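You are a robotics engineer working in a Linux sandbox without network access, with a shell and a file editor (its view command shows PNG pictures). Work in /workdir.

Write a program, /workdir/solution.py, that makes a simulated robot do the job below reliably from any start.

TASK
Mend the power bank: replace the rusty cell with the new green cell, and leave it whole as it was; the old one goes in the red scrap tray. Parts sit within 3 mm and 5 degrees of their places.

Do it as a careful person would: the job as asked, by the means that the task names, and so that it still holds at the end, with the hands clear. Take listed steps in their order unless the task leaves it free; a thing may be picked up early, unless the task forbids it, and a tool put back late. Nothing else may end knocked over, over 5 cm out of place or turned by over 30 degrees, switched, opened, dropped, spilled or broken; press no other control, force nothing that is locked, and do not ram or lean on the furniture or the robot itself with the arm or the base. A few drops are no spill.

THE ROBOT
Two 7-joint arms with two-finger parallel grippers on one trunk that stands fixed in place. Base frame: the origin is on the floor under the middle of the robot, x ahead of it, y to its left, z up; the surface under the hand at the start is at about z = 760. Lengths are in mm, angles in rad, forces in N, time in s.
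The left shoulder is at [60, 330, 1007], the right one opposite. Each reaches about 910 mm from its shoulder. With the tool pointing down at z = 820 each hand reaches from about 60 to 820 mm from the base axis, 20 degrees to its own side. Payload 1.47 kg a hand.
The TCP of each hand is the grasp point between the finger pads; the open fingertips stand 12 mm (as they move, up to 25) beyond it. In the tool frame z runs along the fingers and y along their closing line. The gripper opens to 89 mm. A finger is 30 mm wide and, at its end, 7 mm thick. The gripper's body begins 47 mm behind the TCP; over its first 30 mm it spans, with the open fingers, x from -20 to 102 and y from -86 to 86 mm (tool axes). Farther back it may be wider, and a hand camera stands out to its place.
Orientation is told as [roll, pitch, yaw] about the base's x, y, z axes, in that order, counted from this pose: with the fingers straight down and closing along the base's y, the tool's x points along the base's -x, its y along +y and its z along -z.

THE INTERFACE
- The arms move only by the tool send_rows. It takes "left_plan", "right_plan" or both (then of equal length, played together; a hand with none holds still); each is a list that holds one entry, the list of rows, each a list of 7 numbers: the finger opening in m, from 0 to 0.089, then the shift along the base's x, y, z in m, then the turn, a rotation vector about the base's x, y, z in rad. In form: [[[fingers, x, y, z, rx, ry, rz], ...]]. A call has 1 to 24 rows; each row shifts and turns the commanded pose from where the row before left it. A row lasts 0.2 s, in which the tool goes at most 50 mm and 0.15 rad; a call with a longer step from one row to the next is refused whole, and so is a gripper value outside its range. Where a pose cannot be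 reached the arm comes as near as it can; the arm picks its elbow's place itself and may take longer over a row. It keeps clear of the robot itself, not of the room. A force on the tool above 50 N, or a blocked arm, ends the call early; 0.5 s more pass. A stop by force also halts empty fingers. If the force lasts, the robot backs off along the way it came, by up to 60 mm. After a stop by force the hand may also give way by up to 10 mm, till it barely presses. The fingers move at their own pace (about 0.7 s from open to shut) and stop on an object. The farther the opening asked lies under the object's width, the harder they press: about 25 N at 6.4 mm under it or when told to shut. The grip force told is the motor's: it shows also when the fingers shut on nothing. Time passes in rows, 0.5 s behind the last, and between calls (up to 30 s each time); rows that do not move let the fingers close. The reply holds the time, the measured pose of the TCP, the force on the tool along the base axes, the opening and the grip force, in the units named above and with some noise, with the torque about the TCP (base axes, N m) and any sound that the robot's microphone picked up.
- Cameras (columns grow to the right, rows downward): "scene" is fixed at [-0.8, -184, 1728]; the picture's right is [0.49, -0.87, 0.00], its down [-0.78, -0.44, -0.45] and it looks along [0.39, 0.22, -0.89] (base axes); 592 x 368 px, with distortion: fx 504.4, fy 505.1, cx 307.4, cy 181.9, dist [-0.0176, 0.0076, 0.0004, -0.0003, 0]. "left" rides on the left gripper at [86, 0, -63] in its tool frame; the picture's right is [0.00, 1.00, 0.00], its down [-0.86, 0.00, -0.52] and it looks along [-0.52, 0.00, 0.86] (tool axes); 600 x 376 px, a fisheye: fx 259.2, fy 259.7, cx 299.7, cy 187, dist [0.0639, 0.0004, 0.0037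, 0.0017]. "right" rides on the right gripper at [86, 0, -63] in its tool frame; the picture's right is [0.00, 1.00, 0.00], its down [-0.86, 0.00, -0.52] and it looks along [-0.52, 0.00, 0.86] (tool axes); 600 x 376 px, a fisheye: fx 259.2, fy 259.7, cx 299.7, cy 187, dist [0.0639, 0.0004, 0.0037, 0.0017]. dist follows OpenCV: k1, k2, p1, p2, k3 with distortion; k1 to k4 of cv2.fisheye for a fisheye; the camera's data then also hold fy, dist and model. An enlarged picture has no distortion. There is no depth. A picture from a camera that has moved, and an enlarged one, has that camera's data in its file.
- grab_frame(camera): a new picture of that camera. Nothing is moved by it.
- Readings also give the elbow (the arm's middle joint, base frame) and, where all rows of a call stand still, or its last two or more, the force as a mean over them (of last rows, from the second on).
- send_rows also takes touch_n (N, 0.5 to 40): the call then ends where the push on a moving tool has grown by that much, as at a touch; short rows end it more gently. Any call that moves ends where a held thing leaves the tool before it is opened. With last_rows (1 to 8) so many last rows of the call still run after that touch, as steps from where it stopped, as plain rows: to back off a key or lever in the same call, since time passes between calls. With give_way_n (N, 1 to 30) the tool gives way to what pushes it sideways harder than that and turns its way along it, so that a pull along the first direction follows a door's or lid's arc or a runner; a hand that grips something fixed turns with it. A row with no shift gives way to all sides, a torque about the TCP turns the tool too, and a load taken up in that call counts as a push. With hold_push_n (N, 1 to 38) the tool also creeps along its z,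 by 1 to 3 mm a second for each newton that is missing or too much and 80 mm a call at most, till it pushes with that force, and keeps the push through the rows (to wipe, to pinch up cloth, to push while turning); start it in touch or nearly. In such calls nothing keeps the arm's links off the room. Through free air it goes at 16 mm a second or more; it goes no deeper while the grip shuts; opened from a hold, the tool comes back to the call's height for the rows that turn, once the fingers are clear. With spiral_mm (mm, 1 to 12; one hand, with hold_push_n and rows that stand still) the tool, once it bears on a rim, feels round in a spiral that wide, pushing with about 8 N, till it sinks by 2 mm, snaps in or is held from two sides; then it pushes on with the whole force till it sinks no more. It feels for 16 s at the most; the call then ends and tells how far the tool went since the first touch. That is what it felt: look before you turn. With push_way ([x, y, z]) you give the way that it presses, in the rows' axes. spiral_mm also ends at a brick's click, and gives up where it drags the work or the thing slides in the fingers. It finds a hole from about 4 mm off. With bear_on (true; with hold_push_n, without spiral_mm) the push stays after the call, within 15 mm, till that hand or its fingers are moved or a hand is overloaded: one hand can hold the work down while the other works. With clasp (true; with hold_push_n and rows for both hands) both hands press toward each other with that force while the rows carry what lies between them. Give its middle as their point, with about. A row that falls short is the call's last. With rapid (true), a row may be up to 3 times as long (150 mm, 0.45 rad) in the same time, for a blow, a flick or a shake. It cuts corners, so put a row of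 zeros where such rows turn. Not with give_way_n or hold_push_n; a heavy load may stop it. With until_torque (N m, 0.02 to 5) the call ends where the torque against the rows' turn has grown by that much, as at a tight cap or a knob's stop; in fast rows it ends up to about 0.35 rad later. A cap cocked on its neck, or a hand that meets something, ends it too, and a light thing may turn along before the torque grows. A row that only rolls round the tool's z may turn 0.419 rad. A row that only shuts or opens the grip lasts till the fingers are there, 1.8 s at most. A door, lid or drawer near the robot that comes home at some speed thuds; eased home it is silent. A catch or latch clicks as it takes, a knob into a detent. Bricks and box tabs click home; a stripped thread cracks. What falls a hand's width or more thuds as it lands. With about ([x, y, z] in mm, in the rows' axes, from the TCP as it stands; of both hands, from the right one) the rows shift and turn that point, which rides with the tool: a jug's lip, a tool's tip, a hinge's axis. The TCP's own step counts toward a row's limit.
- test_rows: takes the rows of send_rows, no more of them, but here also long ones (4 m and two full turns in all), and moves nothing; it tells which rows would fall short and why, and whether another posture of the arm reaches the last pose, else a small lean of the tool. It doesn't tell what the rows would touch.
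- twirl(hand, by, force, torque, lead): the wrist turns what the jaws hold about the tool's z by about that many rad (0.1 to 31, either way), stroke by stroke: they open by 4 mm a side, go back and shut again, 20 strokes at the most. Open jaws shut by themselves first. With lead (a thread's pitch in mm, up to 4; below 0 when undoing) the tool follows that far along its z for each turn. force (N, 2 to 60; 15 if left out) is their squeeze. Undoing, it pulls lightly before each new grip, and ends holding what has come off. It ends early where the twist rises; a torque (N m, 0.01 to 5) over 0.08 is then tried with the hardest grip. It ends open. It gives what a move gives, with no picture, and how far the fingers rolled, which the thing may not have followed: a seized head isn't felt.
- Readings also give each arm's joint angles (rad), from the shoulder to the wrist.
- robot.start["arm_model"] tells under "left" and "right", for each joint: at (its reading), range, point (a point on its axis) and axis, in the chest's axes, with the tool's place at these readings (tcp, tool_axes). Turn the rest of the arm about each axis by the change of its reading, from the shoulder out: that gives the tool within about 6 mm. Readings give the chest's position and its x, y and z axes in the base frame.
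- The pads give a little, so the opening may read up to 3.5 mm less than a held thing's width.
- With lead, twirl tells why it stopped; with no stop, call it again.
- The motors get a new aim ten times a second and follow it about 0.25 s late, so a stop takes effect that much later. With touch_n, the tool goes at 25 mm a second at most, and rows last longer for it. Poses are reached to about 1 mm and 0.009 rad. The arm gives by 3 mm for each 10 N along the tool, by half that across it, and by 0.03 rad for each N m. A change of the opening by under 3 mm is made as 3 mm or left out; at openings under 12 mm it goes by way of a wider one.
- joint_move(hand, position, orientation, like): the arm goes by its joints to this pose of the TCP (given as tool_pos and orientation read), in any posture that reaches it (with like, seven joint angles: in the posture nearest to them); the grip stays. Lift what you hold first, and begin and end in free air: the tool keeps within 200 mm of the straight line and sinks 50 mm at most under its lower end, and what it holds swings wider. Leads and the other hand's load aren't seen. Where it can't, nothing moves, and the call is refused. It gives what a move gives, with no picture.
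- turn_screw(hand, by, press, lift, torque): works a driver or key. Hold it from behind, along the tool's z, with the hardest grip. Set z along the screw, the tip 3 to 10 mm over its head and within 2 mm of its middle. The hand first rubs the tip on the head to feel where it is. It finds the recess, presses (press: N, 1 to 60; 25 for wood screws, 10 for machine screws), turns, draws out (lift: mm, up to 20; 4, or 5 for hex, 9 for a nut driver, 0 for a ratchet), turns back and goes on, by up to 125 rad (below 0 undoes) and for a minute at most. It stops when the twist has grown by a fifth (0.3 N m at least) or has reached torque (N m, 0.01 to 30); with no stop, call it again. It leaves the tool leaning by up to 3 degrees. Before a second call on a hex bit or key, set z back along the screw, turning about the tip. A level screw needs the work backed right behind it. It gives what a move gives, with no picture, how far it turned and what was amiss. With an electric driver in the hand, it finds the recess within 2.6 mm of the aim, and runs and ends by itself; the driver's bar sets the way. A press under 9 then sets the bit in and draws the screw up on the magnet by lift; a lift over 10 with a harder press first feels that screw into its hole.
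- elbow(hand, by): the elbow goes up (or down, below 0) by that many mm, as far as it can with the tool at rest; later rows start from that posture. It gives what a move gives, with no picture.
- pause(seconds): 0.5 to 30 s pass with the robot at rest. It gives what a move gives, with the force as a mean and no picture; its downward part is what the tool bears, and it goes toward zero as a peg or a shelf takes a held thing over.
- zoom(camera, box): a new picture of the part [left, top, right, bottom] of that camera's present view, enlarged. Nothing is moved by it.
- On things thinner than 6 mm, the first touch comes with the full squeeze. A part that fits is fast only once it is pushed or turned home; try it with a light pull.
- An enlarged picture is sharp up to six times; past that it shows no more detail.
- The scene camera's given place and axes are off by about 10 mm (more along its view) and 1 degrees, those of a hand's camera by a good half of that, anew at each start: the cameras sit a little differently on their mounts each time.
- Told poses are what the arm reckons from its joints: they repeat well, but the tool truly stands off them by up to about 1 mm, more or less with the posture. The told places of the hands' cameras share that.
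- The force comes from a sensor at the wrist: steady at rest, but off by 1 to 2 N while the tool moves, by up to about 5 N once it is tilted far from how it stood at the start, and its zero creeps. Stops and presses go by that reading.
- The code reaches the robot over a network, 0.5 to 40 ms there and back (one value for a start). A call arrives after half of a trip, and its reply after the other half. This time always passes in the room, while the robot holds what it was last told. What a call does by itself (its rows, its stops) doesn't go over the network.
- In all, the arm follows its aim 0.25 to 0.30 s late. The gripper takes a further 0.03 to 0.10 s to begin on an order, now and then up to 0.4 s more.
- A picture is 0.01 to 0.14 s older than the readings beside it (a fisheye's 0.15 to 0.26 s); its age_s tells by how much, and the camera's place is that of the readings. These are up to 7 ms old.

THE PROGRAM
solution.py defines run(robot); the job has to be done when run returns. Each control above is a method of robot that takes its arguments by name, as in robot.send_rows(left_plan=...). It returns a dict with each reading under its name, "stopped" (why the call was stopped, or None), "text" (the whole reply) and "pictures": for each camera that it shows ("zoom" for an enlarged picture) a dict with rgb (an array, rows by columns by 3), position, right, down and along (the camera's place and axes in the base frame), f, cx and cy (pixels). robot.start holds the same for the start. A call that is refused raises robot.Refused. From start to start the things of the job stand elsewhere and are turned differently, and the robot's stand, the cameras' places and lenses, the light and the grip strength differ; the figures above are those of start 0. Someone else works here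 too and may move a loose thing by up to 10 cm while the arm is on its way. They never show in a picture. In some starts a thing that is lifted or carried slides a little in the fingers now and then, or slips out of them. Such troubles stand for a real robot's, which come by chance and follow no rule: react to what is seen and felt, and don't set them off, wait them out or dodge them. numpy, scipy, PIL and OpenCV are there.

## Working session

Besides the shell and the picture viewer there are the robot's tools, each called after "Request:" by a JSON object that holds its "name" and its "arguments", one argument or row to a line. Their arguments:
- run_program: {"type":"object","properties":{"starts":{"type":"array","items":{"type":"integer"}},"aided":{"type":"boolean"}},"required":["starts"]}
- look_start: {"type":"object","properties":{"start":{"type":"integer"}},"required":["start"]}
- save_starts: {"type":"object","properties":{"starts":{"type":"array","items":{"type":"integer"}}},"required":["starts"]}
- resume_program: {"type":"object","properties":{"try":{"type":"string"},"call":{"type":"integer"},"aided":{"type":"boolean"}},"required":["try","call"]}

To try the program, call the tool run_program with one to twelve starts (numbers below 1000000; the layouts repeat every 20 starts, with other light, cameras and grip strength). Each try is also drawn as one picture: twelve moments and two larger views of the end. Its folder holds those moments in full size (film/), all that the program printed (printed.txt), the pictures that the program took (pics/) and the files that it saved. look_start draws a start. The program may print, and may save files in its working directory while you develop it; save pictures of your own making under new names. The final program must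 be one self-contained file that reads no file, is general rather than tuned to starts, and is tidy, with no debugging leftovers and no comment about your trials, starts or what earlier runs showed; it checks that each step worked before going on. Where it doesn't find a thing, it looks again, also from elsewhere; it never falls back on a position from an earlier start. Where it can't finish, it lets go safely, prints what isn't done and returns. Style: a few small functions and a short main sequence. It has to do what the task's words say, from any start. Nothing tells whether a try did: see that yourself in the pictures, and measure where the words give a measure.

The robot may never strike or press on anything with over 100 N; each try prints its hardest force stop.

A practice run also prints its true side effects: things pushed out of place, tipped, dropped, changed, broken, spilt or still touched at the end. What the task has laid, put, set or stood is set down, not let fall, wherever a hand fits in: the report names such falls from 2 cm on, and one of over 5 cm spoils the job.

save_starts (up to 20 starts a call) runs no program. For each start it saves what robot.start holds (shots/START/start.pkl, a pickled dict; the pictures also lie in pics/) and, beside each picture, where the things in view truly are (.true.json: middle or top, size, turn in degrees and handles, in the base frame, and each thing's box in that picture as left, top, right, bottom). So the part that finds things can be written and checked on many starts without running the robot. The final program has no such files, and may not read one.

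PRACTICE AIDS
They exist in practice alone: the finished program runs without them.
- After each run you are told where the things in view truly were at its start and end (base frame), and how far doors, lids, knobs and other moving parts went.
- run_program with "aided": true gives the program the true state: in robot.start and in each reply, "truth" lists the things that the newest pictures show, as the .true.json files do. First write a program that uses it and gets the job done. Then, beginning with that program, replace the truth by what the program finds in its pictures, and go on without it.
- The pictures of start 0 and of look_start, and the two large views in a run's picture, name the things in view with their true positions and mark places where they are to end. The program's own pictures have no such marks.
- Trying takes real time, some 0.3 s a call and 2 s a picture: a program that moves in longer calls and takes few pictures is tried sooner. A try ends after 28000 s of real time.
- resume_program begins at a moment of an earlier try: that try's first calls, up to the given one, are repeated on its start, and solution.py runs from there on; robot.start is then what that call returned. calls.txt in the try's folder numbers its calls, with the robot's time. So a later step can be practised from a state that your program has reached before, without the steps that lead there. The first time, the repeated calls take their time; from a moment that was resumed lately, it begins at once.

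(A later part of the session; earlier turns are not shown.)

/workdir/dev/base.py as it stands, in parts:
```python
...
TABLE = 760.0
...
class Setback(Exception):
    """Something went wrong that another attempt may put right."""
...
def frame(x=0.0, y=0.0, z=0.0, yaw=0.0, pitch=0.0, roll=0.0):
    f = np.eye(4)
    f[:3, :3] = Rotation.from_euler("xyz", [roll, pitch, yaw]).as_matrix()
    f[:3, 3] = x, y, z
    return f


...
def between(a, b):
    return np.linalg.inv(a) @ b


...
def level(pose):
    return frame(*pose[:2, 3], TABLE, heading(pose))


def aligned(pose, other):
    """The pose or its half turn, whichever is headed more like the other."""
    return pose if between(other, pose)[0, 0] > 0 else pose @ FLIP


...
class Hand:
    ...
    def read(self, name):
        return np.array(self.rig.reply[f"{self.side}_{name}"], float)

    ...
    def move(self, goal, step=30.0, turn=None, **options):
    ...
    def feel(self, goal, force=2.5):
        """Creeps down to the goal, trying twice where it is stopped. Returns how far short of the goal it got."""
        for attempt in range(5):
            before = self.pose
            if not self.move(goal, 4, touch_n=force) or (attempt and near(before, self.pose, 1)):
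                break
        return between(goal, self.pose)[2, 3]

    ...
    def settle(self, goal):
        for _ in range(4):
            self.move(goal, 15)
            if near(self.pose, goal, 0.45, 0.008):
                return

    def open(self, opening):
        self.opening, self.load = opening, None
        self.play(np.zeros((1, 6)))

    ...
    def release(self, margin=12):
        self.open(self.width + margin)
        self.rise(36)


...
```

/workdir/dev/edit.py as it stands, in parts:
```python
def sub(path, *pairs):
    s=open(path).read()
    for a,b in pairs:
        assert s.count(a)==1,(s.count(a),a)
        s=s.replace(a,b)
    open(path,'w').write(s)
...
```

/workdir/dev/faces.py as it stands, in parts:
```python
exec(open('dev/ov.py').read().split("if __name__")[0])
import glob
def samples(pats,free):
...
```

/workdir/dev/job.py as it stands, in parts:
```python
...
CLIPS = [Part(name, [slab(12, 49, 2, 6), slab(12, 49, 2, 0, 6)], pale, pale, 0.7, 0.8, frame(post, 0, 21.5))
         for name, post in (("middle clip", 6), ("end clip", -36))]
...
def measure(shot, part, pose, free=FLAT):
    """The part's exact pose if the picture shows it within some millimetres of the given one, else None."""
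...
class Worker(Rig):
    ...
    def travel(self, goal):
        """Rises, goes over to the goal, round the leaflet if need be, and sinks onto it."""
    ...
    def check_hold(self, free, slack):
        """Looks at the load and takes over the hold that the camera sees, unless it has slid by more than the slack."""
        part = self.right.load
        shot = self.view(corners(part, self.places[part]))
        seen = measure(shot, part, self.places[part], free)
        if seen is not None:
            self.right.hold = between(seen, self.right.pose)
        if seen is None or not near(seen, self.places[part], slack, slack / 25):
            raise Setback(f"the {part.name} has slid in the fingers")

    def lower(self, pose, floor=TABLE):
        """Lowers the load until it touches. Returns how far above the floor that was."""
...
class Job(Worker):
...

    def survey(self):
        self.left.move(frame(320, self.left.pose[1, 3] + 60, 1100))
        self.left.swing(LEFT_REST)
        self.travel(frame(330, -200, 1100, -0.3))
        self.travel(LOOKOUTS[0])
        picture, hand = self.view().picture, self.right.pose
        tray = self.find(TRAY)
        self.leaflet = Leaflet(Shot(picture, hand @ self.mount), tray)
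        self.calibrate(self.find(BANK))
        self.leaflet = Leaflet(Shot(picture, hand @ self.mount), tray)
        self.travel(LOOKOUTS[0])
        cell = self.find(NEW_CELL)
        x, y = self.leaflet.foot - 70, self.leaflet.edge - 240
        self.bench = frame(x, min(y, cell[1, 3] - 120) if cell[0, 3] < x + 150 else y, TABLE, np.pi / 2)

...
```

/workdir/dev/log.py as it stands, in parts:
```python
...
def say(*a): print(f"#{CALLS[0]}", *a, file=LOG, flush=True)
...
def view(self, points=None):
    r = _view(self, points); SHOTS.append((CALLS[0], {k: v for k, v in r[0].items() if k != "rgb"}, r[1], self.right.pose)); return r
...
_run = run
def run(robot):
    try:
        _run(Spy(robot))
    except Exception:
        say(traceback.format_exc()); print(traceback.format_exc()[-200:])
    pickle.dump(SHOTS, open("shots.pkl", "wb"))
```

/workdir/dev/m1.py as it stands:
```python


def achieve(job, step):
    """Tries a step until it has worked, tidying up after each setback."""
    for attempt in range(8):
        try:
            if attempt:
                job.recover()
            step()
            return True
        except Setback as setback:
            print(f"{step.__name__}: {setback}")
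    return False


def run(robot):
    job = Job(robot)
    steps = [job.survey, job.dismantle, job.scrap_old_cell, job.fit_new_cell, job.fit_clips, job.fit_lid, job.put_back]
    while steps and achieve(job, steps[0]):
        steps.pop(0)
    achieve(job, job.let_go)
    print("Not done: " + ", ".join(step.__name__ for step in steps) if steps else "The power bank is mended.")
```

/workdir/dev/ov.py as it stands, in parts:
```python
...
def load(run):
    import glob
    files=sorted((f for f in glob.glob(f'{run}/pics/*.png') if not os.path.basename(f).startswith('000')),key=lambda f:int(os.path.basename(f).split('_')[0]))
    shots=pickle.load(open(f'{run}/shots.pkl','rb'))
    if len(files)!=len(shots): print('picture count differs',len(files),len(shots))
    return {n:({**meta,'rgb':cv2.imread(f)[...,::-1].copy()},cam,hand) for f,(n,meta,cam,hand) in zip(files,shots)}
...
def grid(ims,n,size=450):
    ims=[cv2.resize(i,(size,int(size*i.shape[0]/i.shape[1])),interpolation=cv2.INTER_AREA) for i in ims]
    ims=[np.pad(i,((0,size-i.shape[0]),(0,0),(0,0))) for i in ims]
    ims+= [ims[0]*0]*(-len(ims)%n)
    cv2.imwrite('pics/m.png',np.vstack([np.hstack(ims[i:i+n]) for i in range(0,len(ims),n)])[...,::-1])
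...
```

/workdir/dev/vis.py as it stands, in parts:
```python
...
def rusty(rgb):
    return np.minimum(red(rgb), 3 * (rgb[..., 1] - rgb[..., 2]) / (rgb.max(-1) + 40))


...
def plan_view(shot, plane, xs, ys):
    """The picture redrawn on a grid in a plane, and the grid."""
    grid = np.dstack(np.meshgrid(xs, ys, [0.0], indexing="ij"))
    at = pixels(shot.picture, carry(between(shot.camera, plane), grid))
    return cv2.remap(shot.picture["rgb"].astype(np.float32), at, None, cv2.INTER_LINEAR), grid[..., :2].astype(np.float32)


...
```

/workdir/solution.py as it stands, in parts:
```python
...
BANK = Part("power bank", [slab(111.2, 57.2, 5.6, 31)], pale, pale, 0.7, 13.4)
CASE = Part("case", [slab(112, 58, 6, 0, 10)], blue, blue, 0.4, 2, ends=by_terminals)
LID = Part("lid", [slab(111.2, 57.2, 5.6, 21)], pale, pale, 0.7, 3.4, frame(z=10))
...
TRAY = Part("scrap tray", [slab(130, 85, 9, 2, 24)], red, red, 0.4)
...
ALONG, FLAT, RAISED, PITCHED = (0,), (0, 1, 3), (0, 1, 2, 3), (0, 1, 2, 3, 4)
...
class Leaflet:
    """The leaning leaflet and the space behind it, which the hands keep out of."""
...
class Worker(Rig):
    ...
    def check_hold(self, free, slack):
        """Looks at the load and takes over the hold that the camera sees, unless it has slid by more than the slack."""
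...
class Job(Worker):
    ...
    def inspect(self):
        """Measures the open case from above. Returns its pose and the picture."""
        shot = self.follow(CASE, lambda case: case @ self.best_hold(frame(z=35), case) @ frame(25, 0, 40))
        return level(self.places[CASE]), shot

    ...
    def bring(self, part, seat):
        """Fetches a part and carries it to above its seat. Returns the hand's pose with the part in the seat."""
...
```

View /workdir/pics/m.png

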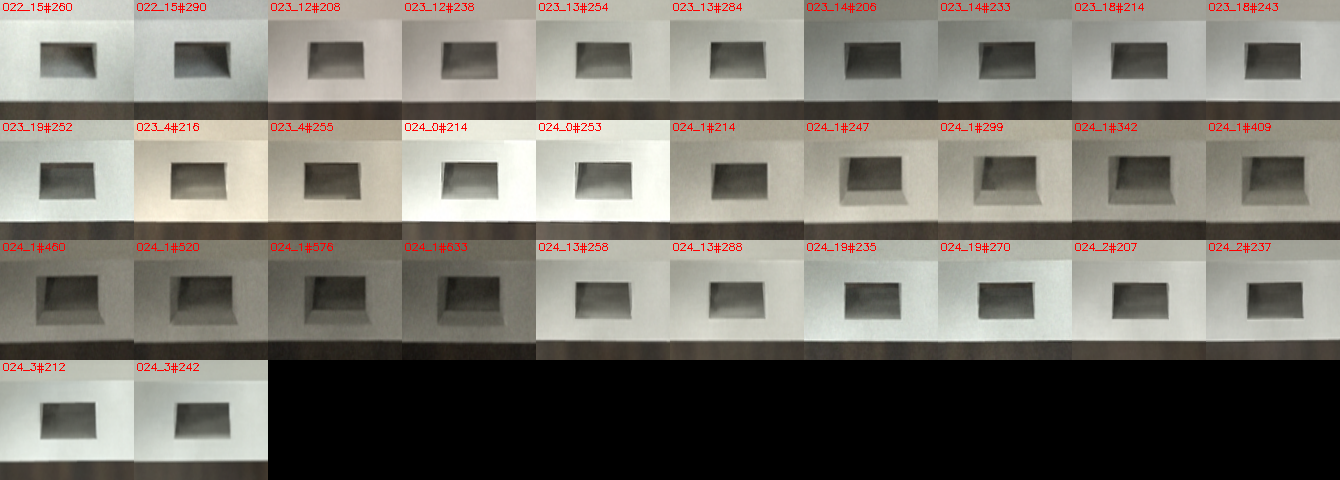

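```bash
cd /workdir && cat > /tmp/e2.py <<'E'
exec(open('dev/edit.py').read())
open(V,'a').write('''

def top_is_up(shot, clip):
    """Whether a clip, seen across its width, shows the sharp rim of its hole: the underside's is bevelled."""
    grey = plan_view(shot, clip @ frame(z=6), np.arange(-1, 8, 0.05), np.linspace(-2.5, 2.5, 11))[0].min(-1).mean(1)
    slope = gaussian_filter1d(grey / grey.max(), 3, order=1, mode="nearest") * 20
    edge = 110 + slope[110:].argmin()
    rises = slope[edge - 40:edge - 100:-1]
    return rises.max() > 0.12 and abs(2 + 0.05 * rises.argmax() - 3.4) < 0.5
''')
sub(J,('''        seen = measure(shot, part, self.places[part], free)
        if seen is not None:
            self.right.hold = between(seen, self.right.pose)
''','''        seen = measure(shot, part, self.places[part], free)
        if seen is not None:
            self.right.hold = between(seen, self.right.pose)
        if part in CLIPS and seen is not None and not top_is_up(shot, aligned(seen, self.right.pose)):
            self.tip_over()
            raise Setback(f"the {part.name} did not lie top up")
'''),
('''    def survey(self):''','''    def tip_over(self):
        """Sets a clip down so steeply that it tips onto its next side."""
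        part, spot = self.right.load, self.bench @ frame(-330, -40)
        self.travel(spot @ frame(z=42, pitch=1.22))
        self.right.feel(spot @ frame(z=16, pitch=1.22))
        self.right.release()
        self.places[part] = level(self.places[part])

    def survey(self):'''))
E
python3 /tmp/e2.py && dev/mk.sh dev/base.py dev/vis.py dev/job.py dev/m1.py dev/log.py && python3 - <<'E'
import sys; sys.argv=['x']
exec(open('dev/faces.py').read().split("if __name__=='__main__':\n  for")[0])
print([n for n,s,p in samples(['022_*','023_*','024_*'],1) if not top_is_up(s,p)])
E
```

```text
['024_1#247', '024_1#299', '024_1#342', '024_1#409', '024_1#460', '024_1#520', '024_1#576', '024_1#633']
```

Request:
{"name": "run_program", "arguments": {
  "starts": [1,5,6,7,8],
  "aided": true
}}

```text
start 1: the program ran to its end; ended at 588 s after 487 calls; force stops 0; side effects: none; picture: runs/025_start1/film.png
truly, at the start (base frame, mm): power bank case middle [448.0, -148.0, 773.0], turned -114.0 degrees; green cell middle [416.0, -38.0, 769.0], turned -133.0 degrees; power bank lid middle [448.0, -148.0, 780.0], turned -114.0 degrees; red scrap tray top [367.0, 242.0, 764.0], turned -95.0 degrees; cell rest middle [363.0, 57.0, 766.0], turned -83.0 degrees; leaflet middle [537.0, 265.0, 893.0], turned -90.0 degrees; red scrap tray middle [367.0, 242.0, 772.0], turned -95.0 degrees; suction cup middle [700.0, -110.0, 781.0], turned 90.0 degrees; warming plate middle [735.0, 150.0, 794.0], turned 90.0 degrees
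truly, at the end (base frame, mm): power bank case middle [448.0, -148.0, 773.0], turned -115.0 degrees; green cell middle [440.0, -129.0, 772.0], turned -114.0 degrees; power bank lid middle [448.0, -148.0, 782.0], turned -115.0 degrees; rusty cell middle [364.0, 230.0, 773.0], turned -96.0 degrees; red scrap tray top [367.0, 242.0, 764.0], turned -95.0 degrees; cell rest middle [363.0, 57.0, 766.0], turned -83.0 degrees; suction cup middle [700.0, -110.0, 781.0], turned 90.0 degrees; leaflet middle [537.0, 265.0, 893.0], turned -90.0 degrees; red scrap tray middle [367.0, 242.0, 772.0], turned -95.0 degrees; warming plate middle [735.0, 150.0, 794.0], turned 90.0 degrees
truly, parts that move: screwdriver swivel cap turns from 0 (shut) to 360 (open) degrees: -0 at the start, -0 to -0 on the way, -0 at the end
fit_clips: the middle clip slipped out of the fingers
fit_clips: the middle clip does not find its seat
fit_clips: the middle clip slipped out of the fingers
fit_clips: the middle clip was hemmed in
fit_lid: the lid does not find its seat
The power bank is mended.

start 5: the program ran to its end; ended at 531 s after 427 calls; force stops 0; side effects: none; picture: runs/025_start5/film.png
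truly, at the start (base frame, mm): power bank case middle [553.0, -263.0, 773.0], turned -42.0 degrees; green cell middle [418.0, -257.0, 769.0], turned -131.0 degrees; power bank lid middle [553.0, -263.0, 780.0], turned -42.0 degrees; red scrap tray top [356.0, 139.0, 764.0], turned -86.0 degrees; leaflet middle [552.0, 138.0, 893.0], turned -91.0 degrees; cell rest middle [375.0, -56.0, 766.0], turned -55.0 degrees; warming plate middle [735.0, 50.0, 794.0], turned 90.0 degrees; red scrap tray middle [356.0, 139.0, 772.0], turned -86.0 degrees; suction cup middle [700.0, -210.0, 781.0], turned 90.0 degrees; warming plate cord middle [722.0, 255.0, 767.0]; warming plate plug middle [730.0, 343.0, 818.0], turned 0.0 degrees; magnifying glass middle [895.0, -40.0, 769.0], turned 98.0 degrees
truly, at the end (base frame, mm): power bank case middle [554.0, -263.0, 773.0], turned -42.0 degrees; green cell middle [533.0, -264.0, 772.0], turned -43.0 degrees; power bank lid middle [554.0, -263.0, 780.0], turned -42.0 degrees; rusty cell middle [358.0, 127.0, 773.0], turned -85.0 degrees; red scrap tray top [356.0, 139.0, 764.0], turned -86.0 degrees; suction cup middle [700.0, -210.0, 781.0], turned 90.0 degrees; cell rest middle [375.0, -56.0, 766.0], turned -55.0 degrees; warming plate middle [735.0, 50.0, 794.0], turned 90.0 degrees; leaflet middle [552.0, 138.0, 893.0], turned -91.0 degrees; magnifying glass middle [895.0, -40.0, 769.0], turned 98.0 degrees
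truly, parts that move: screwdriver swivel cap turns from 0 (shut) to 360 (open) degrees: -0 at the start, -0 to -0 on the way, -0 at the end
fit_lid: the lid does not find its seat
fit_lid: the lid does not find its seat
The power bank is mended.

start 6: the program ran to its end; ended at 425 s after 345 calls; force stops 0; side effects: none; picture: runs/025_start6/film.png
truly, at the start (base frame, mm): power bank case middle [493.0, -204.0, 773.0], turned -68.0 degrees; green cell middle [389.0, -94.0, 769.0], turned 59.0 degrees; power bank lid middle [493.0, -204.0, 780.0], turned -68.0 degrees; red scrap tray top [363.0, 255.0, 764.0], turned -82.0 degrees; leaflet middle [540.0, 178.0, 893.0], turned -89.0 degrees; cell rest middle [369.0, 18.0, 766.0], turned -121.0 degrees; red scrap tray middle [363.0, 255.0, 772.0], turned -82.0 degrees; suction cup middle [700.0, -110.0, 781.0], turned 90.0 degrees; warming plate middle [735.0, 150.0, 794.0], turned 90.0 degrees
truly, at the end (base frame, mm): power bank case middle [493.0, -204.0, 773.0], turned -68.0 degrees; green cell middle [474.0, -195.0, 772.0], turned -68.0 degrees; power bank lid middle [493.0, -204.0, 780.0], turned -68.0 degrees; rusty cell middle [365.0, 242.0, 773.0], turned -83.0 degrees; red scrap tray top [364.0, 255.0, 764.0], turned -82.0 degrees; suction cup middle [700.0, -110.0, 781.0], turned 90.0 degrees; cell rest middle [369.0, 18.0, 766.0], turned -121.0 degrees; leaflet middle [540.0, 178.0, 893.0], turned -89.0 degrees; red scrap tray middle [364.0, 255.0, 772.0], turned -82.0 degrees; warming plate middle [735.0, 150.0, 794.0], turned 90.0 degrees
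truly, parts that move: screwdriver swivel cap turns from 0 (shut) to 360 (open) degrees: -0 at the start, -0 to -0 on the way, -0 at the end
fit_clips: the middle clip slipped out of the fingers
The power bank is mended.

start 7: the program ran to its end; ended at 552 s after 405 calls; force stops 0; side effects: none; picture: runs/025_start7/film.png
truly, at the start (base frame, mm): power bank case middle [423.0, -142.0, 773.0], turned -143.0 degrees; green cell middle [566.0, -229.0, 769.0], turned -112.0 degrees; power bank lid middle [423.0, -142.0, 780.0], turned -143.0 degrees; red scrap tray top [412.0, 166.0, 764.0], turned -101.0 degrees; leaflet middle [584.0, 151.0, 893.0], turned -90.0 degrees; red scrap tray middle [412.0, 166.0, 772.0], turned -101.0 degrees; cell rest middle [420.0, -9.0, 766.0], turned -102.0 degrees; warming plate middle [785.0, 50.0, 794.0], turned 90.0 degrees; suction cup middle [750.0, -210.0, 781.0], turned 90.0 degrees; warming plate cord middle [772.0, 255.0, 767.0]
truly, at the end (base frame, mm): power bank case middle [424.0, -142.0, 773.0], turned -144.0 degrees; green cell middle [428.0, -121.0, 772.0], turned -144.0 degrees; power bank lid middle [424.0, -142.0, 780.0], turned -144.0 degrees; rusty cell middle [409.0, 153.0, 773.0], turned -102.0 degrees; red scrap tray top [413.0, 166.0, 764.0], turned -101.0 degrees; cell rest middle [420.0, -9.0, 766.0], turned -102.0 degrees; leaflet middle [584.0, 151.0, 893.0], turned -90.0 degrees; red scrap tray middle [413.0, 166.0, 772.0], turned -101.0 degrees; suction cup middle [750.0, -210.0, 781.0], turned 90.0 degrees
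truly, parts that move: screwdriver swivel cap turns from 0 (shut) to 360 (open) degrees: -0 at the start, -0 to -0 on the way, -0 at the end
fit_lid: the case has been moved
fit_lid: the case has been moved
The power bank is mended.

start 8: the program ran to its end; ended at 379 s after 304 calls; force stops 0; side effects: none; picture: runs/025_start8/film.png
truly, at the start (base frame, mm): power bank case middle [533.0, -227.0, 773.0], turned -81.0 degrees; green cell middle [457.0, -116.0, 769.0], turned -29.0 degrees; power bank lid middle [533.0, -227.0, 780.0], turned -81.0 degrees; red scrap tray top [454.0, 129.0, 764.0], turned -90.0 degrees; cell rest middle [439.0, -23.0, 766.0], turned -81.0 degrees; leaflet middle [645.0, 109.0, 893.0], turned -89.0 degrees; red scrap tray middle [454.0, 129.0, 772.0], turned -90.0 degrees; warming plate middle [835.0, 50.0, 794.0], turned 90.0 degrees
truly, at the end (base frame, mm): power bank case middle [533.0, -229.0, 773.0], turned -81.0 degrees; green cell middle [517.0, -217.0, 772.0], turned -82.0 degrees; power bank lid middle [534.0, -229.0, 782.0], turned -81.0 degrees; rusty cell middle [454.0, 116.0, 773.0], turned -90.0 degrees; red scrap tray top [455.0, 130.0, 764.0], turned -90.0 degrees; cell rest middle [439.0, -23.0, 766.0], turned -81.0 degrees; suction cup middle [800.0, -210.0, 781.0], turned 90.0 degrees; leaflet middle [645.0, 109.0, 893.0], turned -89.0 degrees; red scrap tray middle [455.0, 130.0, 772.0], turned -90.0 degrees; warming plate middle [835.0, 50.0, 794.0], turned 90.0 degrees
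truly, parts that move: screwdriver swivel cap turns from 0 (shut) to 360 (open) degrees: -0 at the start, -0 to -0 on the way, -0 at the end
The power bank is mended.
```

```bash
cd /workdir && cat > dev/seg.py <<'E'
import sys,re,glob
run,a,b=sys.argv[1],int(sys.argv[2]),int(sys.argv[3]); pat=sys.argv[4] if len(sys.argv)>4 else '.'
if '_' in run and 'start' not in run: run=run.replace('_','_start')
prev=None
for l in open(f'runs/{run}/log.txt'):
    m=re.match(r'#(\d+) (.*)',l)
    if m and a<=int(m[1])<=b and re.search(pat,l):
        if m[2]==prev or ('RAISED' in l and prev and 'RAISED' in prev): continue
        prev=m[2]
        print(re.sub(r' p-?0\.0|; the commanded.*one|; rusty.*','',l.strip())[:185])
E
grep -n "fit_clips \[\] ->" runs/025_start*/log.txt; python3 dev/seg.py 025_8 250 400 'press|reply|inhand|check_hold|feel|bank \(|truth' | tail -26;  python3 dev/seg.py 025_1 370 500 'press|reply|inhand|check_hold|RAISED|lid \(.*\] 3|case \(' | tail -32
```

```text
runs/025_start1/log.txt:347:#365 fit_clips [] -> None 
runs/025_start5/log.txt:238:#256 fit_clips [] -> None 
runs/025_start6/log.txt:271:#289 fit_clips [] -> None 
runs/025_start7/log.txt:277:#294 fit_clips [] -> None 
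runs/025_start8/log.txt:238:#247 fit_clips [] -> None 
#250 truth case [489 -346 773] -92/0; green [476 -330 772] -92/9; green [504 -332 772] -92/9; clip [490 -310 785] -92/0; clip [489 -352 785] -92/0; lid [484 -504 770] -90/0
#254 truth case [489 -346 773] -92/0; green [476 -330 772] -92/9; lid [484 -504 770] -90/0
#258 feel [(483.5 -504.4 784.9 y90.3) 3] -> -0.3 r(483.7 -505.3 784.6 y90.2) F[ 0.1  0.1 -0.1] op70.0/0.0
#263 truth case [489 -346 773] -92/0; green [476 -330 772] -92/9; green [504 -332 772] -92/9; clip [490 -310 785] -92/0; clip [489 -352 785] -92/0; lid [569 -345 811] -93/0
#263 inhand lid [  0.9  -0.1 -14. ] yaw -1 tilt 0 hold (-0.7 -0.0 24.6 y0.0)
#265 truth case [489 -346 773] -92/0; green [476 -330 772] -92/9; green [504 -332 772] -92/9; clip [490 -310 785] -92/0; clip [489 -352 785] -92/0; lid [569 -345 811] -93/0
#265 inhand lid [  0.9  -0.1 -14. ] yaw -1 tilt 0 hold (-0.7 -0.0 24.6 y0.0)
#265 check_hold [[0 2 4] 4] -> None (-0.1 0.0 23.7 y0.0 p-0.4)
#271 press [(489.1 -345.6 786.7 y87.7 p-0.4) 13] -> 9.3 r(489.8 -345.9 796.0 y87.8 p-0.1) F[-0.2  0.   1.3] op58.5/27.7
#279 press [(489.1 -345.5 799.5 y87.7) 20] -> 16.8 r(492.8 -344.8 816.3 y87.9 p-0.1) F[-1.   0.   2.7] op0.0/22.3
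#280 reply 355.2 ['heard: snap'] [492.9, -344.7, 827.2]
#281 press_on_top [(489.1 -345.5 791.0 y87.7)] -> None heard: snap
#284 truth case [493 -345 773] -93/0; green [480 -330 772] -93/9; lid [493 -344 782] -93/0
#284 measure [power bank (489.1 -345.5 760.0 y87.7)] 3 -> (493.8 -343.9 760.0 y85.6) 0.75 0.56
#291 feel [(493.8 -343.9 794.9 y85.6) 3] -> -0.1 r(494.1 -344.4 794.8 y85.5 p-0.1) F[-0.1  0.   0.3] op70.0/0.2
#292 grip [power bank (493.8 -343.9 760.0 y85.6)] -> None r(494.0 -344.4 795.1 y85.5 p-0.1) F[ 0.2 -0.2  0.7] op58.0/27.9
#292 seize [power bank (493.8 -343.9 760.0 y85.6) (493.8 -343.9 794.9 y85.6)] -> True (-0.4 -0.0 35.1 y0.0) clear 181
#292 take [power bank (532.6 -227.3 760.0 y98.9)] -> None
#297 feel [(532.7 -227.7 783.1 y98.9)] -> 12.2 r(533.2 -228.0 795.3 y98.9 p-0.2) F[0.  0.4 0.6] op58.0/27.8
#302 truth case [533 -229 773] -81/0; green [517 -217 772] -82/9; lid [534 -229 782] -81/0
#302 measure [power bank (533.2 -227.4 760.0 y98.9)] 3 -> (533.1 -228.0 760.0 y99.5) 0.82 0.76
#371 measure [lid (374.5 -345.2 760.0 y90.0)] 3 -> None 0.00 0.00
#373 measure [lid (325.4 -380.5 760.0 y85.9)] 3 -> (324.6 -380.4 760.0 y86.4) 0.97 0.96
#378 measure [lid (324.6 -380.4 760.0 y86.4)] 3 -> (324.2 -380.2 760.0 y86.2) 1.00 1.00
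#390 inhand lid [ -0.7   0.2 -14.5] yaw 0 tilt 0 hold (0.5 0.0 24.4 y0.0)
#390 measure [case (386.2 -182.5 762.4 y-89.4)] 3 -> (387.6 -182.6 762.4 y-90.0) 0.54 0.54
#392 inhand lid [ -0.7   0.2 -14.4] yaw 0 tilt 0 hold (0.5 0.0 24.4 y0.0)
#392 measure [lid (466.2 -182.8 800.0 y90.3 p-0.2)] 3 -> (466.2 -183.5 800.6 y90.3 p-0.1) 0.76 0.76
#392 check_hold [[0 2 4] 4] -> None (1.1 -0.0 23.8 y0.0 p-0.1)
#398 press [(386.2 -181.4 786.8 y90.6 p-0.1) 13] -> 13.0 r(387.4 -181.2 799.8 y90.4 p0.2) F[-0.6  0.1  0.9] op58.1/28.3
#401 press [(386.2 -180.2 786.8 y90.6 p-0.1) 13] -> 13.4 r(386.9 -179.8 800.2 y90.3 p0.2) F[0.1 0.4 0.6] op58.1/27.8
#407 press [(386.2 -182.6 786.8 y90.6 p-0.1) 13] -> 13.1 r(386.8 -182.9 799.9 y90.4 p0.2) F[0.1 0.6 0.4] op58.1/27.5
#411 press [(385.0 -181.4 786.8 y90.6 p-0.1) 13] -> 13.2 r(385.9 -181.2 800.0 y90.9 p0.2) F[-0.4  0.3  0.5] op58.1/27.6
#417 press [(387.4 -181.3 786.8 y90.6 p-0.1) 13] -> 13.2 r(387.7 -180.8 800.0 y90.4 p0.3) F[-0.1  0.3  0.2] op58.1/27.5
#418 snap_on [lid] RAISED the lid does not find its seat
#429 measure [case (386.2 -182.5 762.4 y-89.4)] 4 -> (386.3 -183.2 764.1 y-89.5) 0.80 0.80
#433 measure [lid (374.5 -345.3 760.0 y89.9)] 3 -> (374.3 -345.5 760.0 y90.2) 1.00 1.00
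#442 inhand lid [  0.6  -0.3 -14. ] yaw 0 tilt 1 hold (0.1 0.0 24.6 y0.0)
#442 measure [case (386.3 -183.2 764.1 y-89.5)] 3 -> (389.3 -183.8 764.1 y-90.2) 0.40 0.36
#444 inhand lid [  0.5  -0.3 -14. ] yaw 0 tilt 1 hold (0.1 0.0 24.6 y0.0)
#444 measure [lid (465.7 -182.6 800.4 y90.3 p-0.1)] 3 -> (465.7 -182.1 800.6 y90.3 p-0.7) 0.89 0.89
#444 check_hold [[0 2 4] 4] -> None (-0.0 0.0 24.4 y0.0 p0.6)
#450 press [(386.3 -183.3 787.4 y90.5 p0.6) 13] -> 8.4 r(387.1 -182.3 795.8 y90.8 p0.6) F[-0.1  0.   0.8] op58.1/27.5
#457 press [(386.3 -183.2 799.5 y90.5) 20] -> 16.7 r(389.6 -182.2 816.2 y90.6) F[-0.6  0.1  2.5] op0.0/22.5
#458 reply 560.4 ['heard: snap'] [389.3, -182.3, 827.1]
#459 press_on_top [(386.3 -183.2 791.0 y90.5)] -> None heard: snap
```

```bash
cd /workdir && python3 dev/seg.py 025_5 256 430 'press|reply|inhand|check_hold|RAISED|case \(|truth' | sed 's/green[^;]*; //g' | awk '!/truth/ || !seen[$3 $4 $5 $6 $7]++' | cut -c1-150; python3 dev/seg.py 025_7 294 400 'press|reply|RAISED|case \(|truth' | sed 's/green[^;]*; //g' | cut -c1-150 | head -20; for r in runs/02[345]_*; do echo -n "${r#runs/} "; grep -A12 "seize \[lid" $r/log.txt >/dev/null; grep "press \[.* 7[89][0-9]\.[0-9] y.*op58\|press \[.*799.5" $r/log.txt | sed 's/.*) \([0-9]*\)\] -> \([0-9.]*\) r(\([^ ]*\) \([^ ]*\) \([^ ]*\).*/\1N:\2@\5/' | tr '\n' ' '; echo; done
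```

```text
#256 truth case [393 -379 773] -91/0; clip [394 -343 785] -90/0; clip [393 -385 785] -91/0; lid [388 -538 770] -90/0
#256 measure [case (392.0 -378.7 761.3 y-90.6)] 4 -> (392.7 -379.0 762.6 y-90.8) 0.99 0.99
#258 measure [case (392.7 -379.0 762.6 y-90.8)] 4 -> (392.7 -379.0 762.6 y-90.8) 0.99 0.99
#273 inhand lid [  0.   -0.5 -15.4] yaw 0 tilt 0 hold (0.0 0.0 25.6 y0.0)
#273 measure [case (392.7 -379.0 762.6 y-90.8)] 3 -> (393.9 -379.1 762.6 y-90.8) 0.66 0.66
#275 inhand lid [  0.   -0.5 -15.4] yaw 0 tilt 0 hold (0.0 0.0 25.6 y0.0)
#275 check_hold [[0 2 4] 4] -> None (0.2 0.0 25.5 y0.0 p-0.3)
#278 press [(392.7 -378.7 788.5 y89.2 p-0.3) 13] -> 11.0 r(394.0 -379.3 799.5 y89.5 p-0.2) F[-0.6  0.6  1.2] op58.1/27.9
#284 press [(392.7 -377.5 788.5 y89.2 p-0.3) 13] -> 11.2 r(393.7 -377.5 799.7 y89.5 p-0.2) F[-0.4  0.4  1.6] op58.1/27.5
#288 press [(392.7 -379.9 788.4 y89.2 p-0.3) 13] -> 12.5 r(393.5 -379.9 800.9 y89.4 p-0.4) F[-0.3  0.4  1.7] op58.1/27.3
#293 press [(391.5 -378.7 788.5 y89.2 p-0.3) 13] -> 11.1 r(393.0 -378.7 799.6 y89.3 p-0.2) F[-0.7  0.5  1.8] op58.1/27.8
#297 press [(393.9 -378.8 788.5 y89.2 p-0.3) 13] -> 11.1 r(395.3 -379.5 799.5 y89.3 p-0.2) F[-0.5  0.5  0.7] op58.1/27.7
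#298 snap_on [lid] RAISED the lid does not find its seat
#314 truth case [392 -378 773] -91/0; clip [393 -342 785] -91/0; clip [392 -384 785] -91/0; lid [483 -497 770] -90/0
#314 measure [case (392.7 -379.0 762.6 y-90.8)] 4 -> (392.0 -377.8 762.7 y-90.7) 0.99 0.98
#330 inhand lid [ -0.1  -0.7 -13.8] yaw 0 tilt 1 hold (-0.2 -0.0 24.5 y0.0)
#330 measure [case (392.0 -377.8 762.7 y-90.7)] 3 -> (393.0 -378.1 762.7 y-91.0) 0.71 0.71
#332 inhand lid [ -0.1  -0.7 -13.8] yaw 0 tilt 1 hold (-0.2 -0.0 24.5 y0.0)
#332 check_hold [[0 2 4] 4] -> None (0.1 0.0 24.4 y-0.0 p-0.3)
#337 press [(392.0 -377.7 787.4 y89.3 p-0.3) 13] -> 11.6 r(393.5 -378.5 799.0 y89.5 p-0.3) F[-0.7  0.3  1.7] op58.1/27.9
#342 press [(392.0 -376.5 787.4 y89.3 p-0.3) 13] -> 11.4 r(393.9 -377.1 798.8 y89.1 p-0.3) F[-1.   0.1  0.8] op58.1/27.6
#347 press [(392.0 -378.9 787.4 y89.3 p-0.3) 13] -> 11.6 r(392.9 -379.0 799.0 y89.5 p-0.3) F[-0.9  0.2  1.6] op58.1/27.7
#353 press [(390.8 -377.7 787.4 y89.3 p-0.3) 13] -> 11.5 r(391.4 -378.6 798.9 y89.5 p-0.2) F[-0.7  0.5  2. ] op58.1/28.0
#357 press [(393.2 -377.7 787.4 y89.3 p-0.3) 13] -> 11.5 r(394.1 -378.1 798.9 y89.4 p-0.2) F[0.3 0.7 1.2] op58.1/28.0
#358 snap_on [lid] RAISED the lid does not find its seat
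#369 truth case [392 -377 773] -91/0; clip [393 -341 785] -91/0; clip [392 -383 785] -91/0; lid [388 -537 770] -90/0
#369 measure [case (392.0 -377.8 762.7 y-90.7)] 4 -> (391.4 -377.0 762.8 y-90.6) 0.99 0.99
#385 inhand lid [ -0.7  -0.4 -14.3] yaw 0 tilt 0 hold (0.2 -0.0 24.9 y-0.0)
#385 measure [case (391.4 -377.0 762.8 y-90.6)] 3 -> (393.0 -377.2 762.8 y-91.1) 0.69 0.69
#387 inhand lid [ -0.7  -0.4 -14.2] yaw 0 tilt 0 hold (0.2 -0.0 24.9 y-0.0)
#387 check_hold [[0 2 4] 4] -> None (0.8 0.0 24.8 y-0.0)
#393 press [(391.4 -376.2 787.8 y89.4) 13] -> 8.4 r(392.2 -376.6 796.2 y89.4 p0.1) F[-0.5 -0.2  1.7] op58.1/28.2
#399 press [(391.4 -377.0 799.5 y89.4) 20] -> 16.7 r(394.6 -377.4 816.2 y89.3) F[-1.4  0.   2.8] op0.0/22.3
#404 reply 507.4 ['heard: snap'] [396.7, -377.4, 814.1]
#404 press [(391.4 -377.0 799.5 y89.4) 40] -> 14.6 r(396.7 -377.4 814.1 y89.4 p-0.1) F[-7.   2.  32.6] op0.0/22.3
#406 press_on_top [(391.4 -377.0 791.0 y89.4)] -> None heard: snap
#409 truth case [394 -377 773] -91/0; lid [394 -377 780] -91/0
#425 truth case [554 -263 773] -42/0; lid [554 -263 780] -42/0
#294 truth case [423 -348 773] -90/0; clip [423 -312 785] -89/0; clip [423 -354 785] -89/0; lid [422 -507 770] 91/0
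#294 measure [case (422.9 -348.1 761.5 y-89.6)] 4 -> (422.8 -348.2 764.4 y-89.8) 0.77 0.79
#297 truth case [423 -348 773] -90/0; clip [423 -312 785] -89/0; clip [423 -354 785] -89/0; lid [422 -507 770] 91/0
#297 measure [case (422.8 -348.2 764.4 y-89.8)] 4 -> (422.7 -348.3 764.0 y-89.7) 0.79 0.81
#301 truth case [423 -348 773] -90/0; lid [422 -507 770] 91/0
#313 truth case [423 -348 773] -90/0; clip [423 -312 785] -89/0; clip [423 -354 785] -89/0; lid [502 -349 810] -90/0
#313 measure [case (422.7 -348.3 764.0 y-89.7)] 3 -> None 0.38 0.38
#313 bring [lid (422.7 -348.3 770.0 y90.3)] RAISED the case has been moved
#323 truth case [423 -348 773] -90/0; clip [423 -312 785] -89/0; clip [423 -354 785] -89/0; lid [422 -508 770] -90/0
#323 measure [case (422.7 -348.3 764.0 y-89.7)] 4 -> (422.6 -348.2 764.0 y-89.7) 0.80 0.79
#327 truth case [423 -348 773] -90/0; lid [422 -508 770] -90/0
#339 truth case [423 -348 773] -90/0; clip [423 -312 785] -89/0; clip [423 -354 785] -89/0; lid [503 -348 810] -89/0
#339 measure [case (422.6 -348.2 764.0 y-89.7)] 3 -> None 0.36 0.37
#339 bring [lid (422.6 -348.2 770.0 y90.3)] RAISED the case has been moved
#349 truth case [423 -348 773] -90/0; clip [423 -312 785] -89/0; clip [423 -354 785] -89/0; lid [422 -508 770] -90/0
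#349 measure [case (422.6 -348.2 764.0 y-89.7)] 4 -> (422.9 -348.3 762.2 y-89.8) 0.85 0.80
#353 truth case [423 -348 773] -90/0; lid [422 -508 770] -90/0
#365 truth case [423 -348 773] -90/0; clip [423 -312 785] -89/0; clip [423 -354 785] -89/0; lid [504 -348 811] -90/1
#365 measure [case (422.9 -348.3 762.2 y-89.8)] 3 -> (424.2 -348.6 762.2 y-90.2) 0.49 0.49
#367 truth case [423 -348 773] -90/0; clip [423 -312 785] -89/0; clip [423 -354 785] -89/0; lid [504 -348 811] -90/1
023_start12 20N:15.9@815.4 
023_start13 13N:7.9@795.6 20N:15.1@814.6 
023_start14 13N:8.2@796.6 20N:15.6@815.1 
023_start18 13N:8.2@795.8 20N:15.9@815.4 
023_start19 
023_start4 13N:9.0@796.6 20N:15.2@814.7 
024_start0 13N:8.7@796.2 20N:15.9@815.4 
024_start1 
024_start13 13N:8.1@796.8 20N:15.2@814.7 
024_start19 13N:8.0@795.5 
024_start2 20N:15.9@815.4 
024_start3 13N:7.8@796.8 20N:15.6@815.1 
025_start1 13N:13.0@799.8 13N:13.4@800.2 13N:13.1@799.9 13N:13.2@800.0 13N:13.2@800.0 13N:8.4@795.8 20N:16.7@816.2 
025_start5 13N:11.0@799.5 13N:11.2@799.7 13N:12.5@800.9 13N:11.1@799.6 13N:11.1@799.5 13N:11.6@799.0 13N:11.4@798.8 13N:11.6@799.0 13N:11.5@798.9 13N:11.5@798.9 13N:8.4@796.2 20N:16.7@816.2 40N:14.6@814.1 
025_start6 13N:9.4@796.6 20N:16.0@815.5 
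025_start7 13N:8.2@795.6 20N:15.5@815.0 
025_start8 13N:9.3@796.0 20N:16.8@816.3 
```

```bash
cd /workdir && python3 - <<'E'
exec(open('dev/ov.py').read().split("if __name__")[0])
ims=[]
for run,ks in (('025_start8',(250,284,302)),('025_start1',(429,442,-1))):
    S=load('runs/'+run)
    for k in ks:
        k=max(S) if k<0 else k
        im=S[k][0]['rgb'].copy(); cv2.putText(im,f'{run} {k}',(5,25),0,.8,(255,255,0),2); ims.append(im)
grid(ims,3,500)
E
```

```text
(no output)
```

View /workdir/pics/m.png

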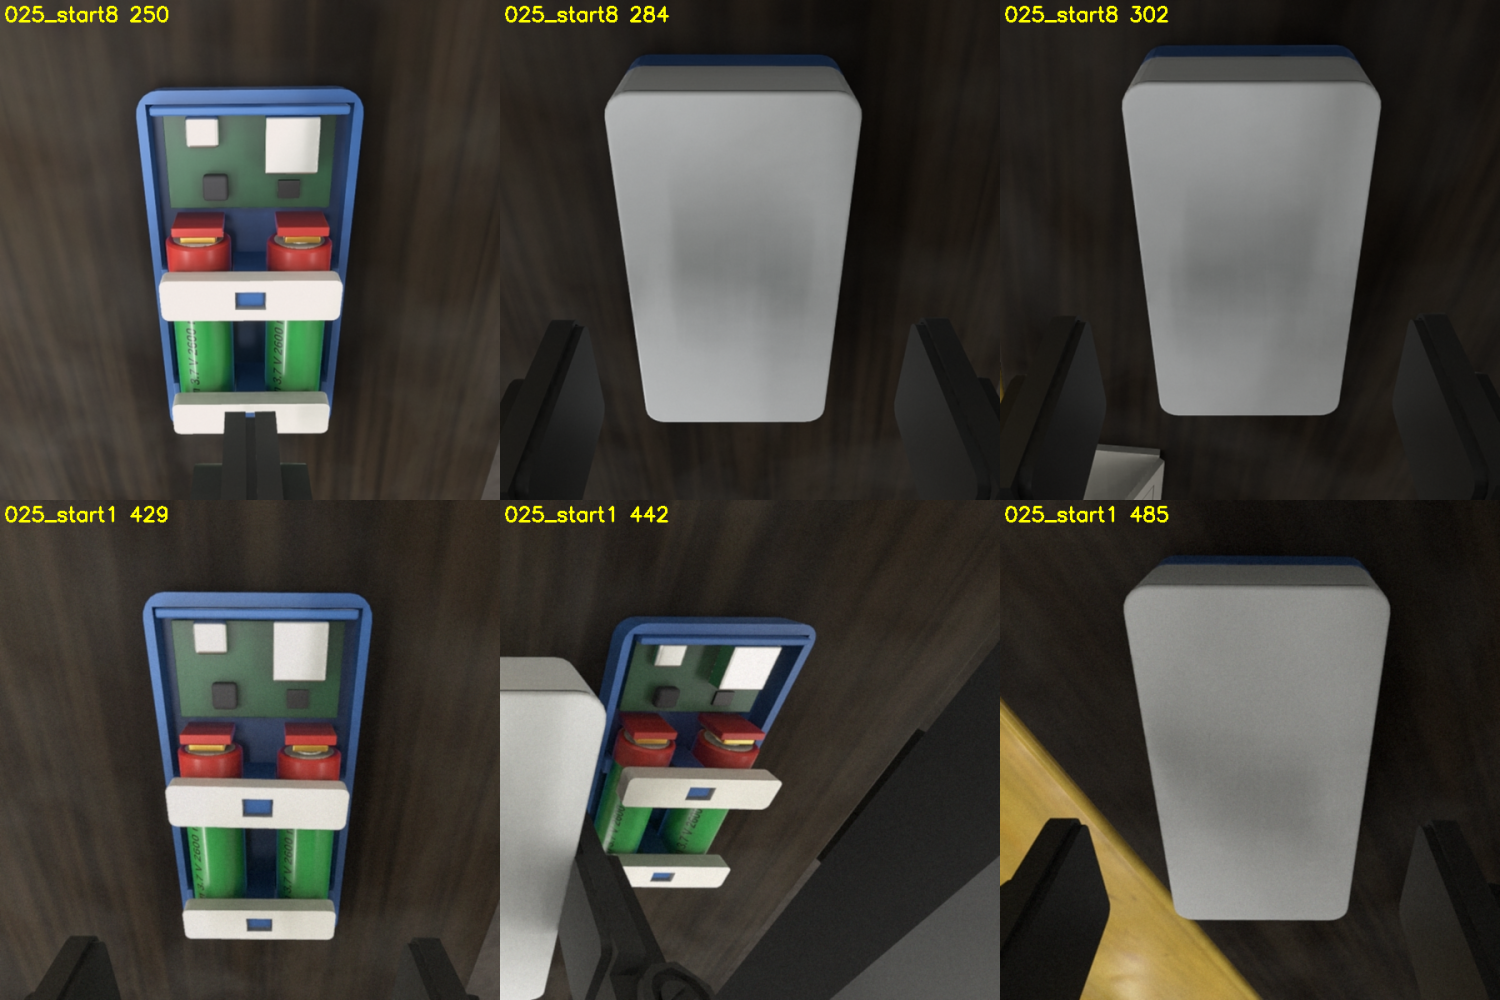

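```bash
cd /workdir && python3 - <<'E'
exec(open('dev/ov.py').read().split("if __name__")[0])
S=load('runs/025_start5'); print([(k,S[k][0]['rgb'].shape) for k in S if 100<k<260])
ks=[k for k in S if 100<k<260]
a=S[ks[0]][0]['rgb']; 
k2=[k for k in ks if 140<k<175][-1]
ims=[cv2.resize(S[k][0]['rgb'],(800,800)) for k in (ks[0],k2)]
cv2.imwrite('pics/m.png',np.hstack(ims)[...,::-1]); print(ks[0],k2)
E
ls pics | head -50
```

```text
[(108, (600, 600, 3)), (132, (600, 600, 3)), (147, (600, 600, 3)), (156, (600, 600, 3)), (160, (600, 600, 3)), (164, (600, 600, 3)), (176, (600, 600, 3)), (178, (600, 600, 3)), (192, (600, 600, 3)), (195, (600, 600, 3)), (199, (600, 600, 3)), (211, (600, 600, 3)), (213, (600, 600, 3)), (232, (600, 600, 3)), (236, (600, 600, 3)), (246, (600, 600, 3)), (248, (600, 600, 3)), (256, (600, 600, 3)), (258, (600, 600, 3))]
108 164
m.png
m1.png
scenes0.png
scenes1.png
```

View /workdir/pics/m.png

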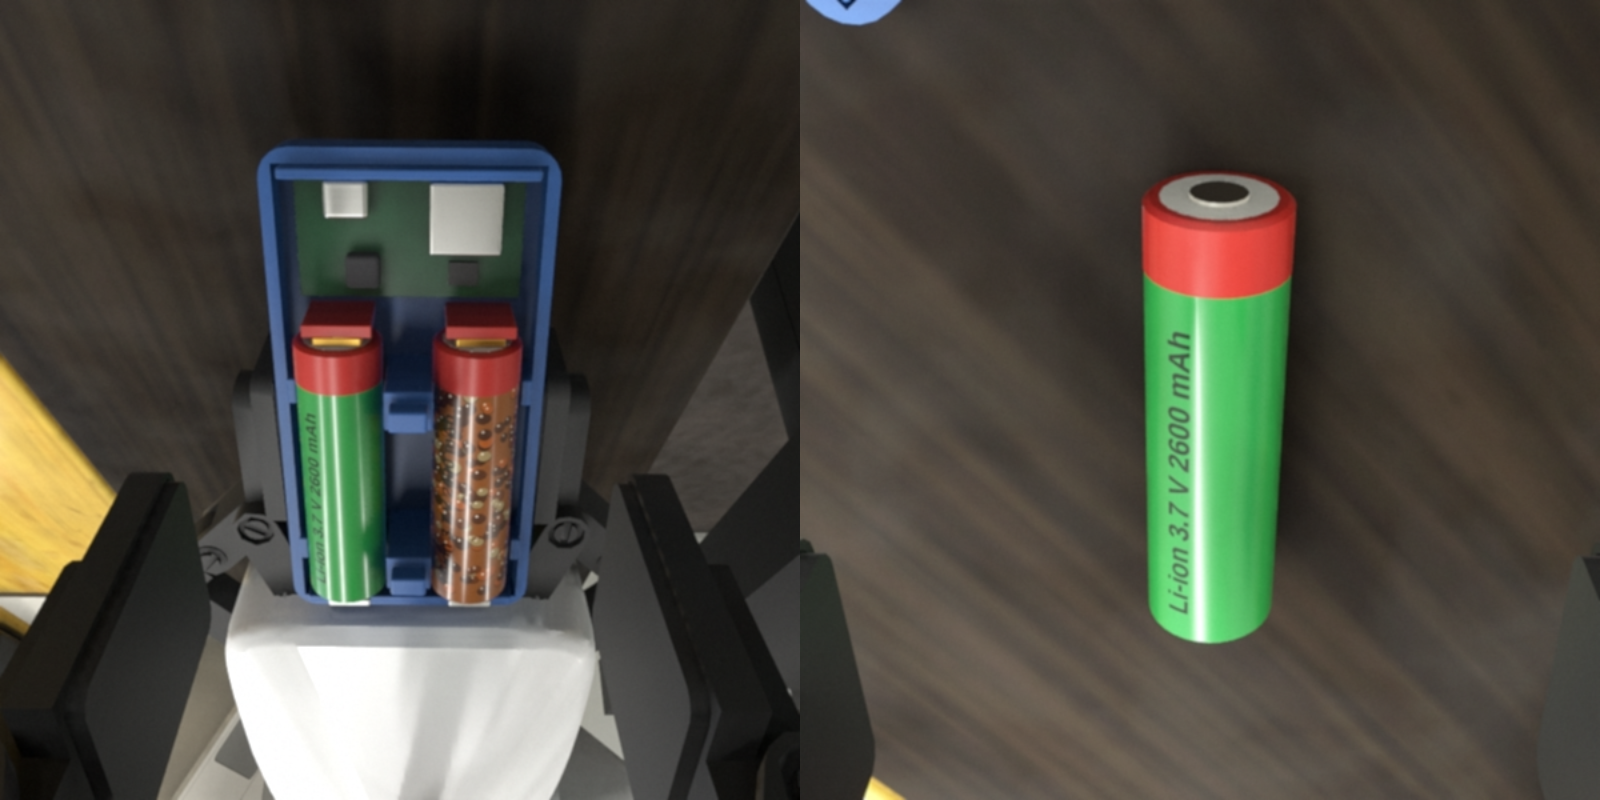

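```bash
cd /workdir && sed -n '255,260p' runs/025_start5/calls.txt | cut -c1-150; cat > dev/res.py <<'E'
"""usage: res.py RUN CALL expfile : builds solution.py that restores the job's state at that call and runs experiment(job)"""
import sys,re,pickle,numpy as np,subprocess,glob
run,call,exp=sys.argv[1].replace('_','_start'),int(sys.argv[2]),sys.argv[3]
exec(open('dev/base.py').read())
shots=pickle.load(open(f'runs/{run}/shots.pkl','rb'))
n,meta,cam,hand=shots[-1]; mount=between(hand,cam)
lens={k:(np.asarray(v).tolist() if not isinstance(v,str) else v) for k,v in next(s[1] for s in shots if s[1].get('model')=='fisheye').items()}
L=open(f'runs/{run}/log.txt').read()
foot,edge,bx,by=map(float,re.search(r'survey \[\] -> None \[([-\d.]+) ([-\d.]+) \(([-\d.]+) ([-\d.]+)',L).groups())
P={}
for m in re.finditer(r'#(\d+) (?:measure \[([a-z ]+) \(.*\] [34] -> |grip \[([a-z ]+) )\(([-\d.]+) ([-\d.]+) ([-\d.]+) y([-\d.]+)',L):
    if int(m[1])<=call: P[m[2] or m[3]]=[float(v) for v in m.groups()[3:]]
home=[float(v) for v in re.search(r'seize \[power bank \(([-\d.]+) ([-\d.]+) ([-\d.]+) y([-\d.]+)',L).groups()]
src=''.join(open(f'dev/{f}.py').read() for f in ('base','vis','job','m1'))
src+=f'''
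def run(robot):
    robot.start = {{**robot.start, "pictures": {{"right": {lens}}}}}
    job = Job(robot)
    job.right.opening = float(job.right.read("opening")); job.left.opening = float(job.left.read("opening"))
    job.mount = np.array({mount.tolist()})
    job.leaflet = Leaflet.__new__(Leaflet); job.leaflet.foot, job.leaflet.edge = {foot}, {edge}
    job.bench = job.stance = frame({bx}, {by}, TABLE, np.pi / 2)
    job.origins[BANK] = frame(*{home[:3]}, np.radians({home[3]}))
    known = {P}
    for part in (CASE, TRAY):
        if part.name in known: job.places[part] = frame(*known[part.name][:2], TABLE, np.radians(known[part.name][3]))
    job.places[LID] = job.bench @ frame(-160)
    experiment(job)
'''+open(exp).read()+open('dev/log.py').read()
open('solution.py','w').write(src)
E
cat > dev/x1.py <<'E'
def experiment(job):
    job.fast = list(CLIPS)
    case = job.inspect()[0]
    seat = aligned(case @ LID.seat, job.stance)
    job.bring(LID, seat)
    for x, y in [(0, 0), (-1, 0), (-2, 0), (-3, 0), (1, 0), (2, 0), (3, 0), (0, 1), (0, -1), (0, 2), (0, -2), (0, 0)]:
        shifted = case @ frame(x, y) @ np.linalg.inv(case) @ seat
        goal = shifted @ job.right.hold
        job.right.move(goal @ frame(z=24)); job.right.settle(goal @ frame(z=20))
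        job.right.move(goal @ frame(z=-3), 2, touch_n=2.5)
        at = between(case @ LID.seat, job.right.pose @ np.linalg.inv(job.right.hold))[:3, 3]
        say("TRY", x, y, at, job.right.read("force"), job.right.read("moment") * 1000)
        job.view()
        job.right.move(goal @ frame(z=24), 6)
        try: job.check_hold(ALONG + (2, 4), 8)
        except Setback as e: say("SLID")
E
python3 dev/res.py 025_5 256 dev/x1.py && python3 -c "import ast;ast.parse(open('/workdir/solution.py').read())"
```

```text
255 342.2 s send_rows
256 342.2 s zoom
257 343.6 s send_rows
258 343.7 s zoom
259 345.7 s send_rows
260 346.4 s send_rows
```

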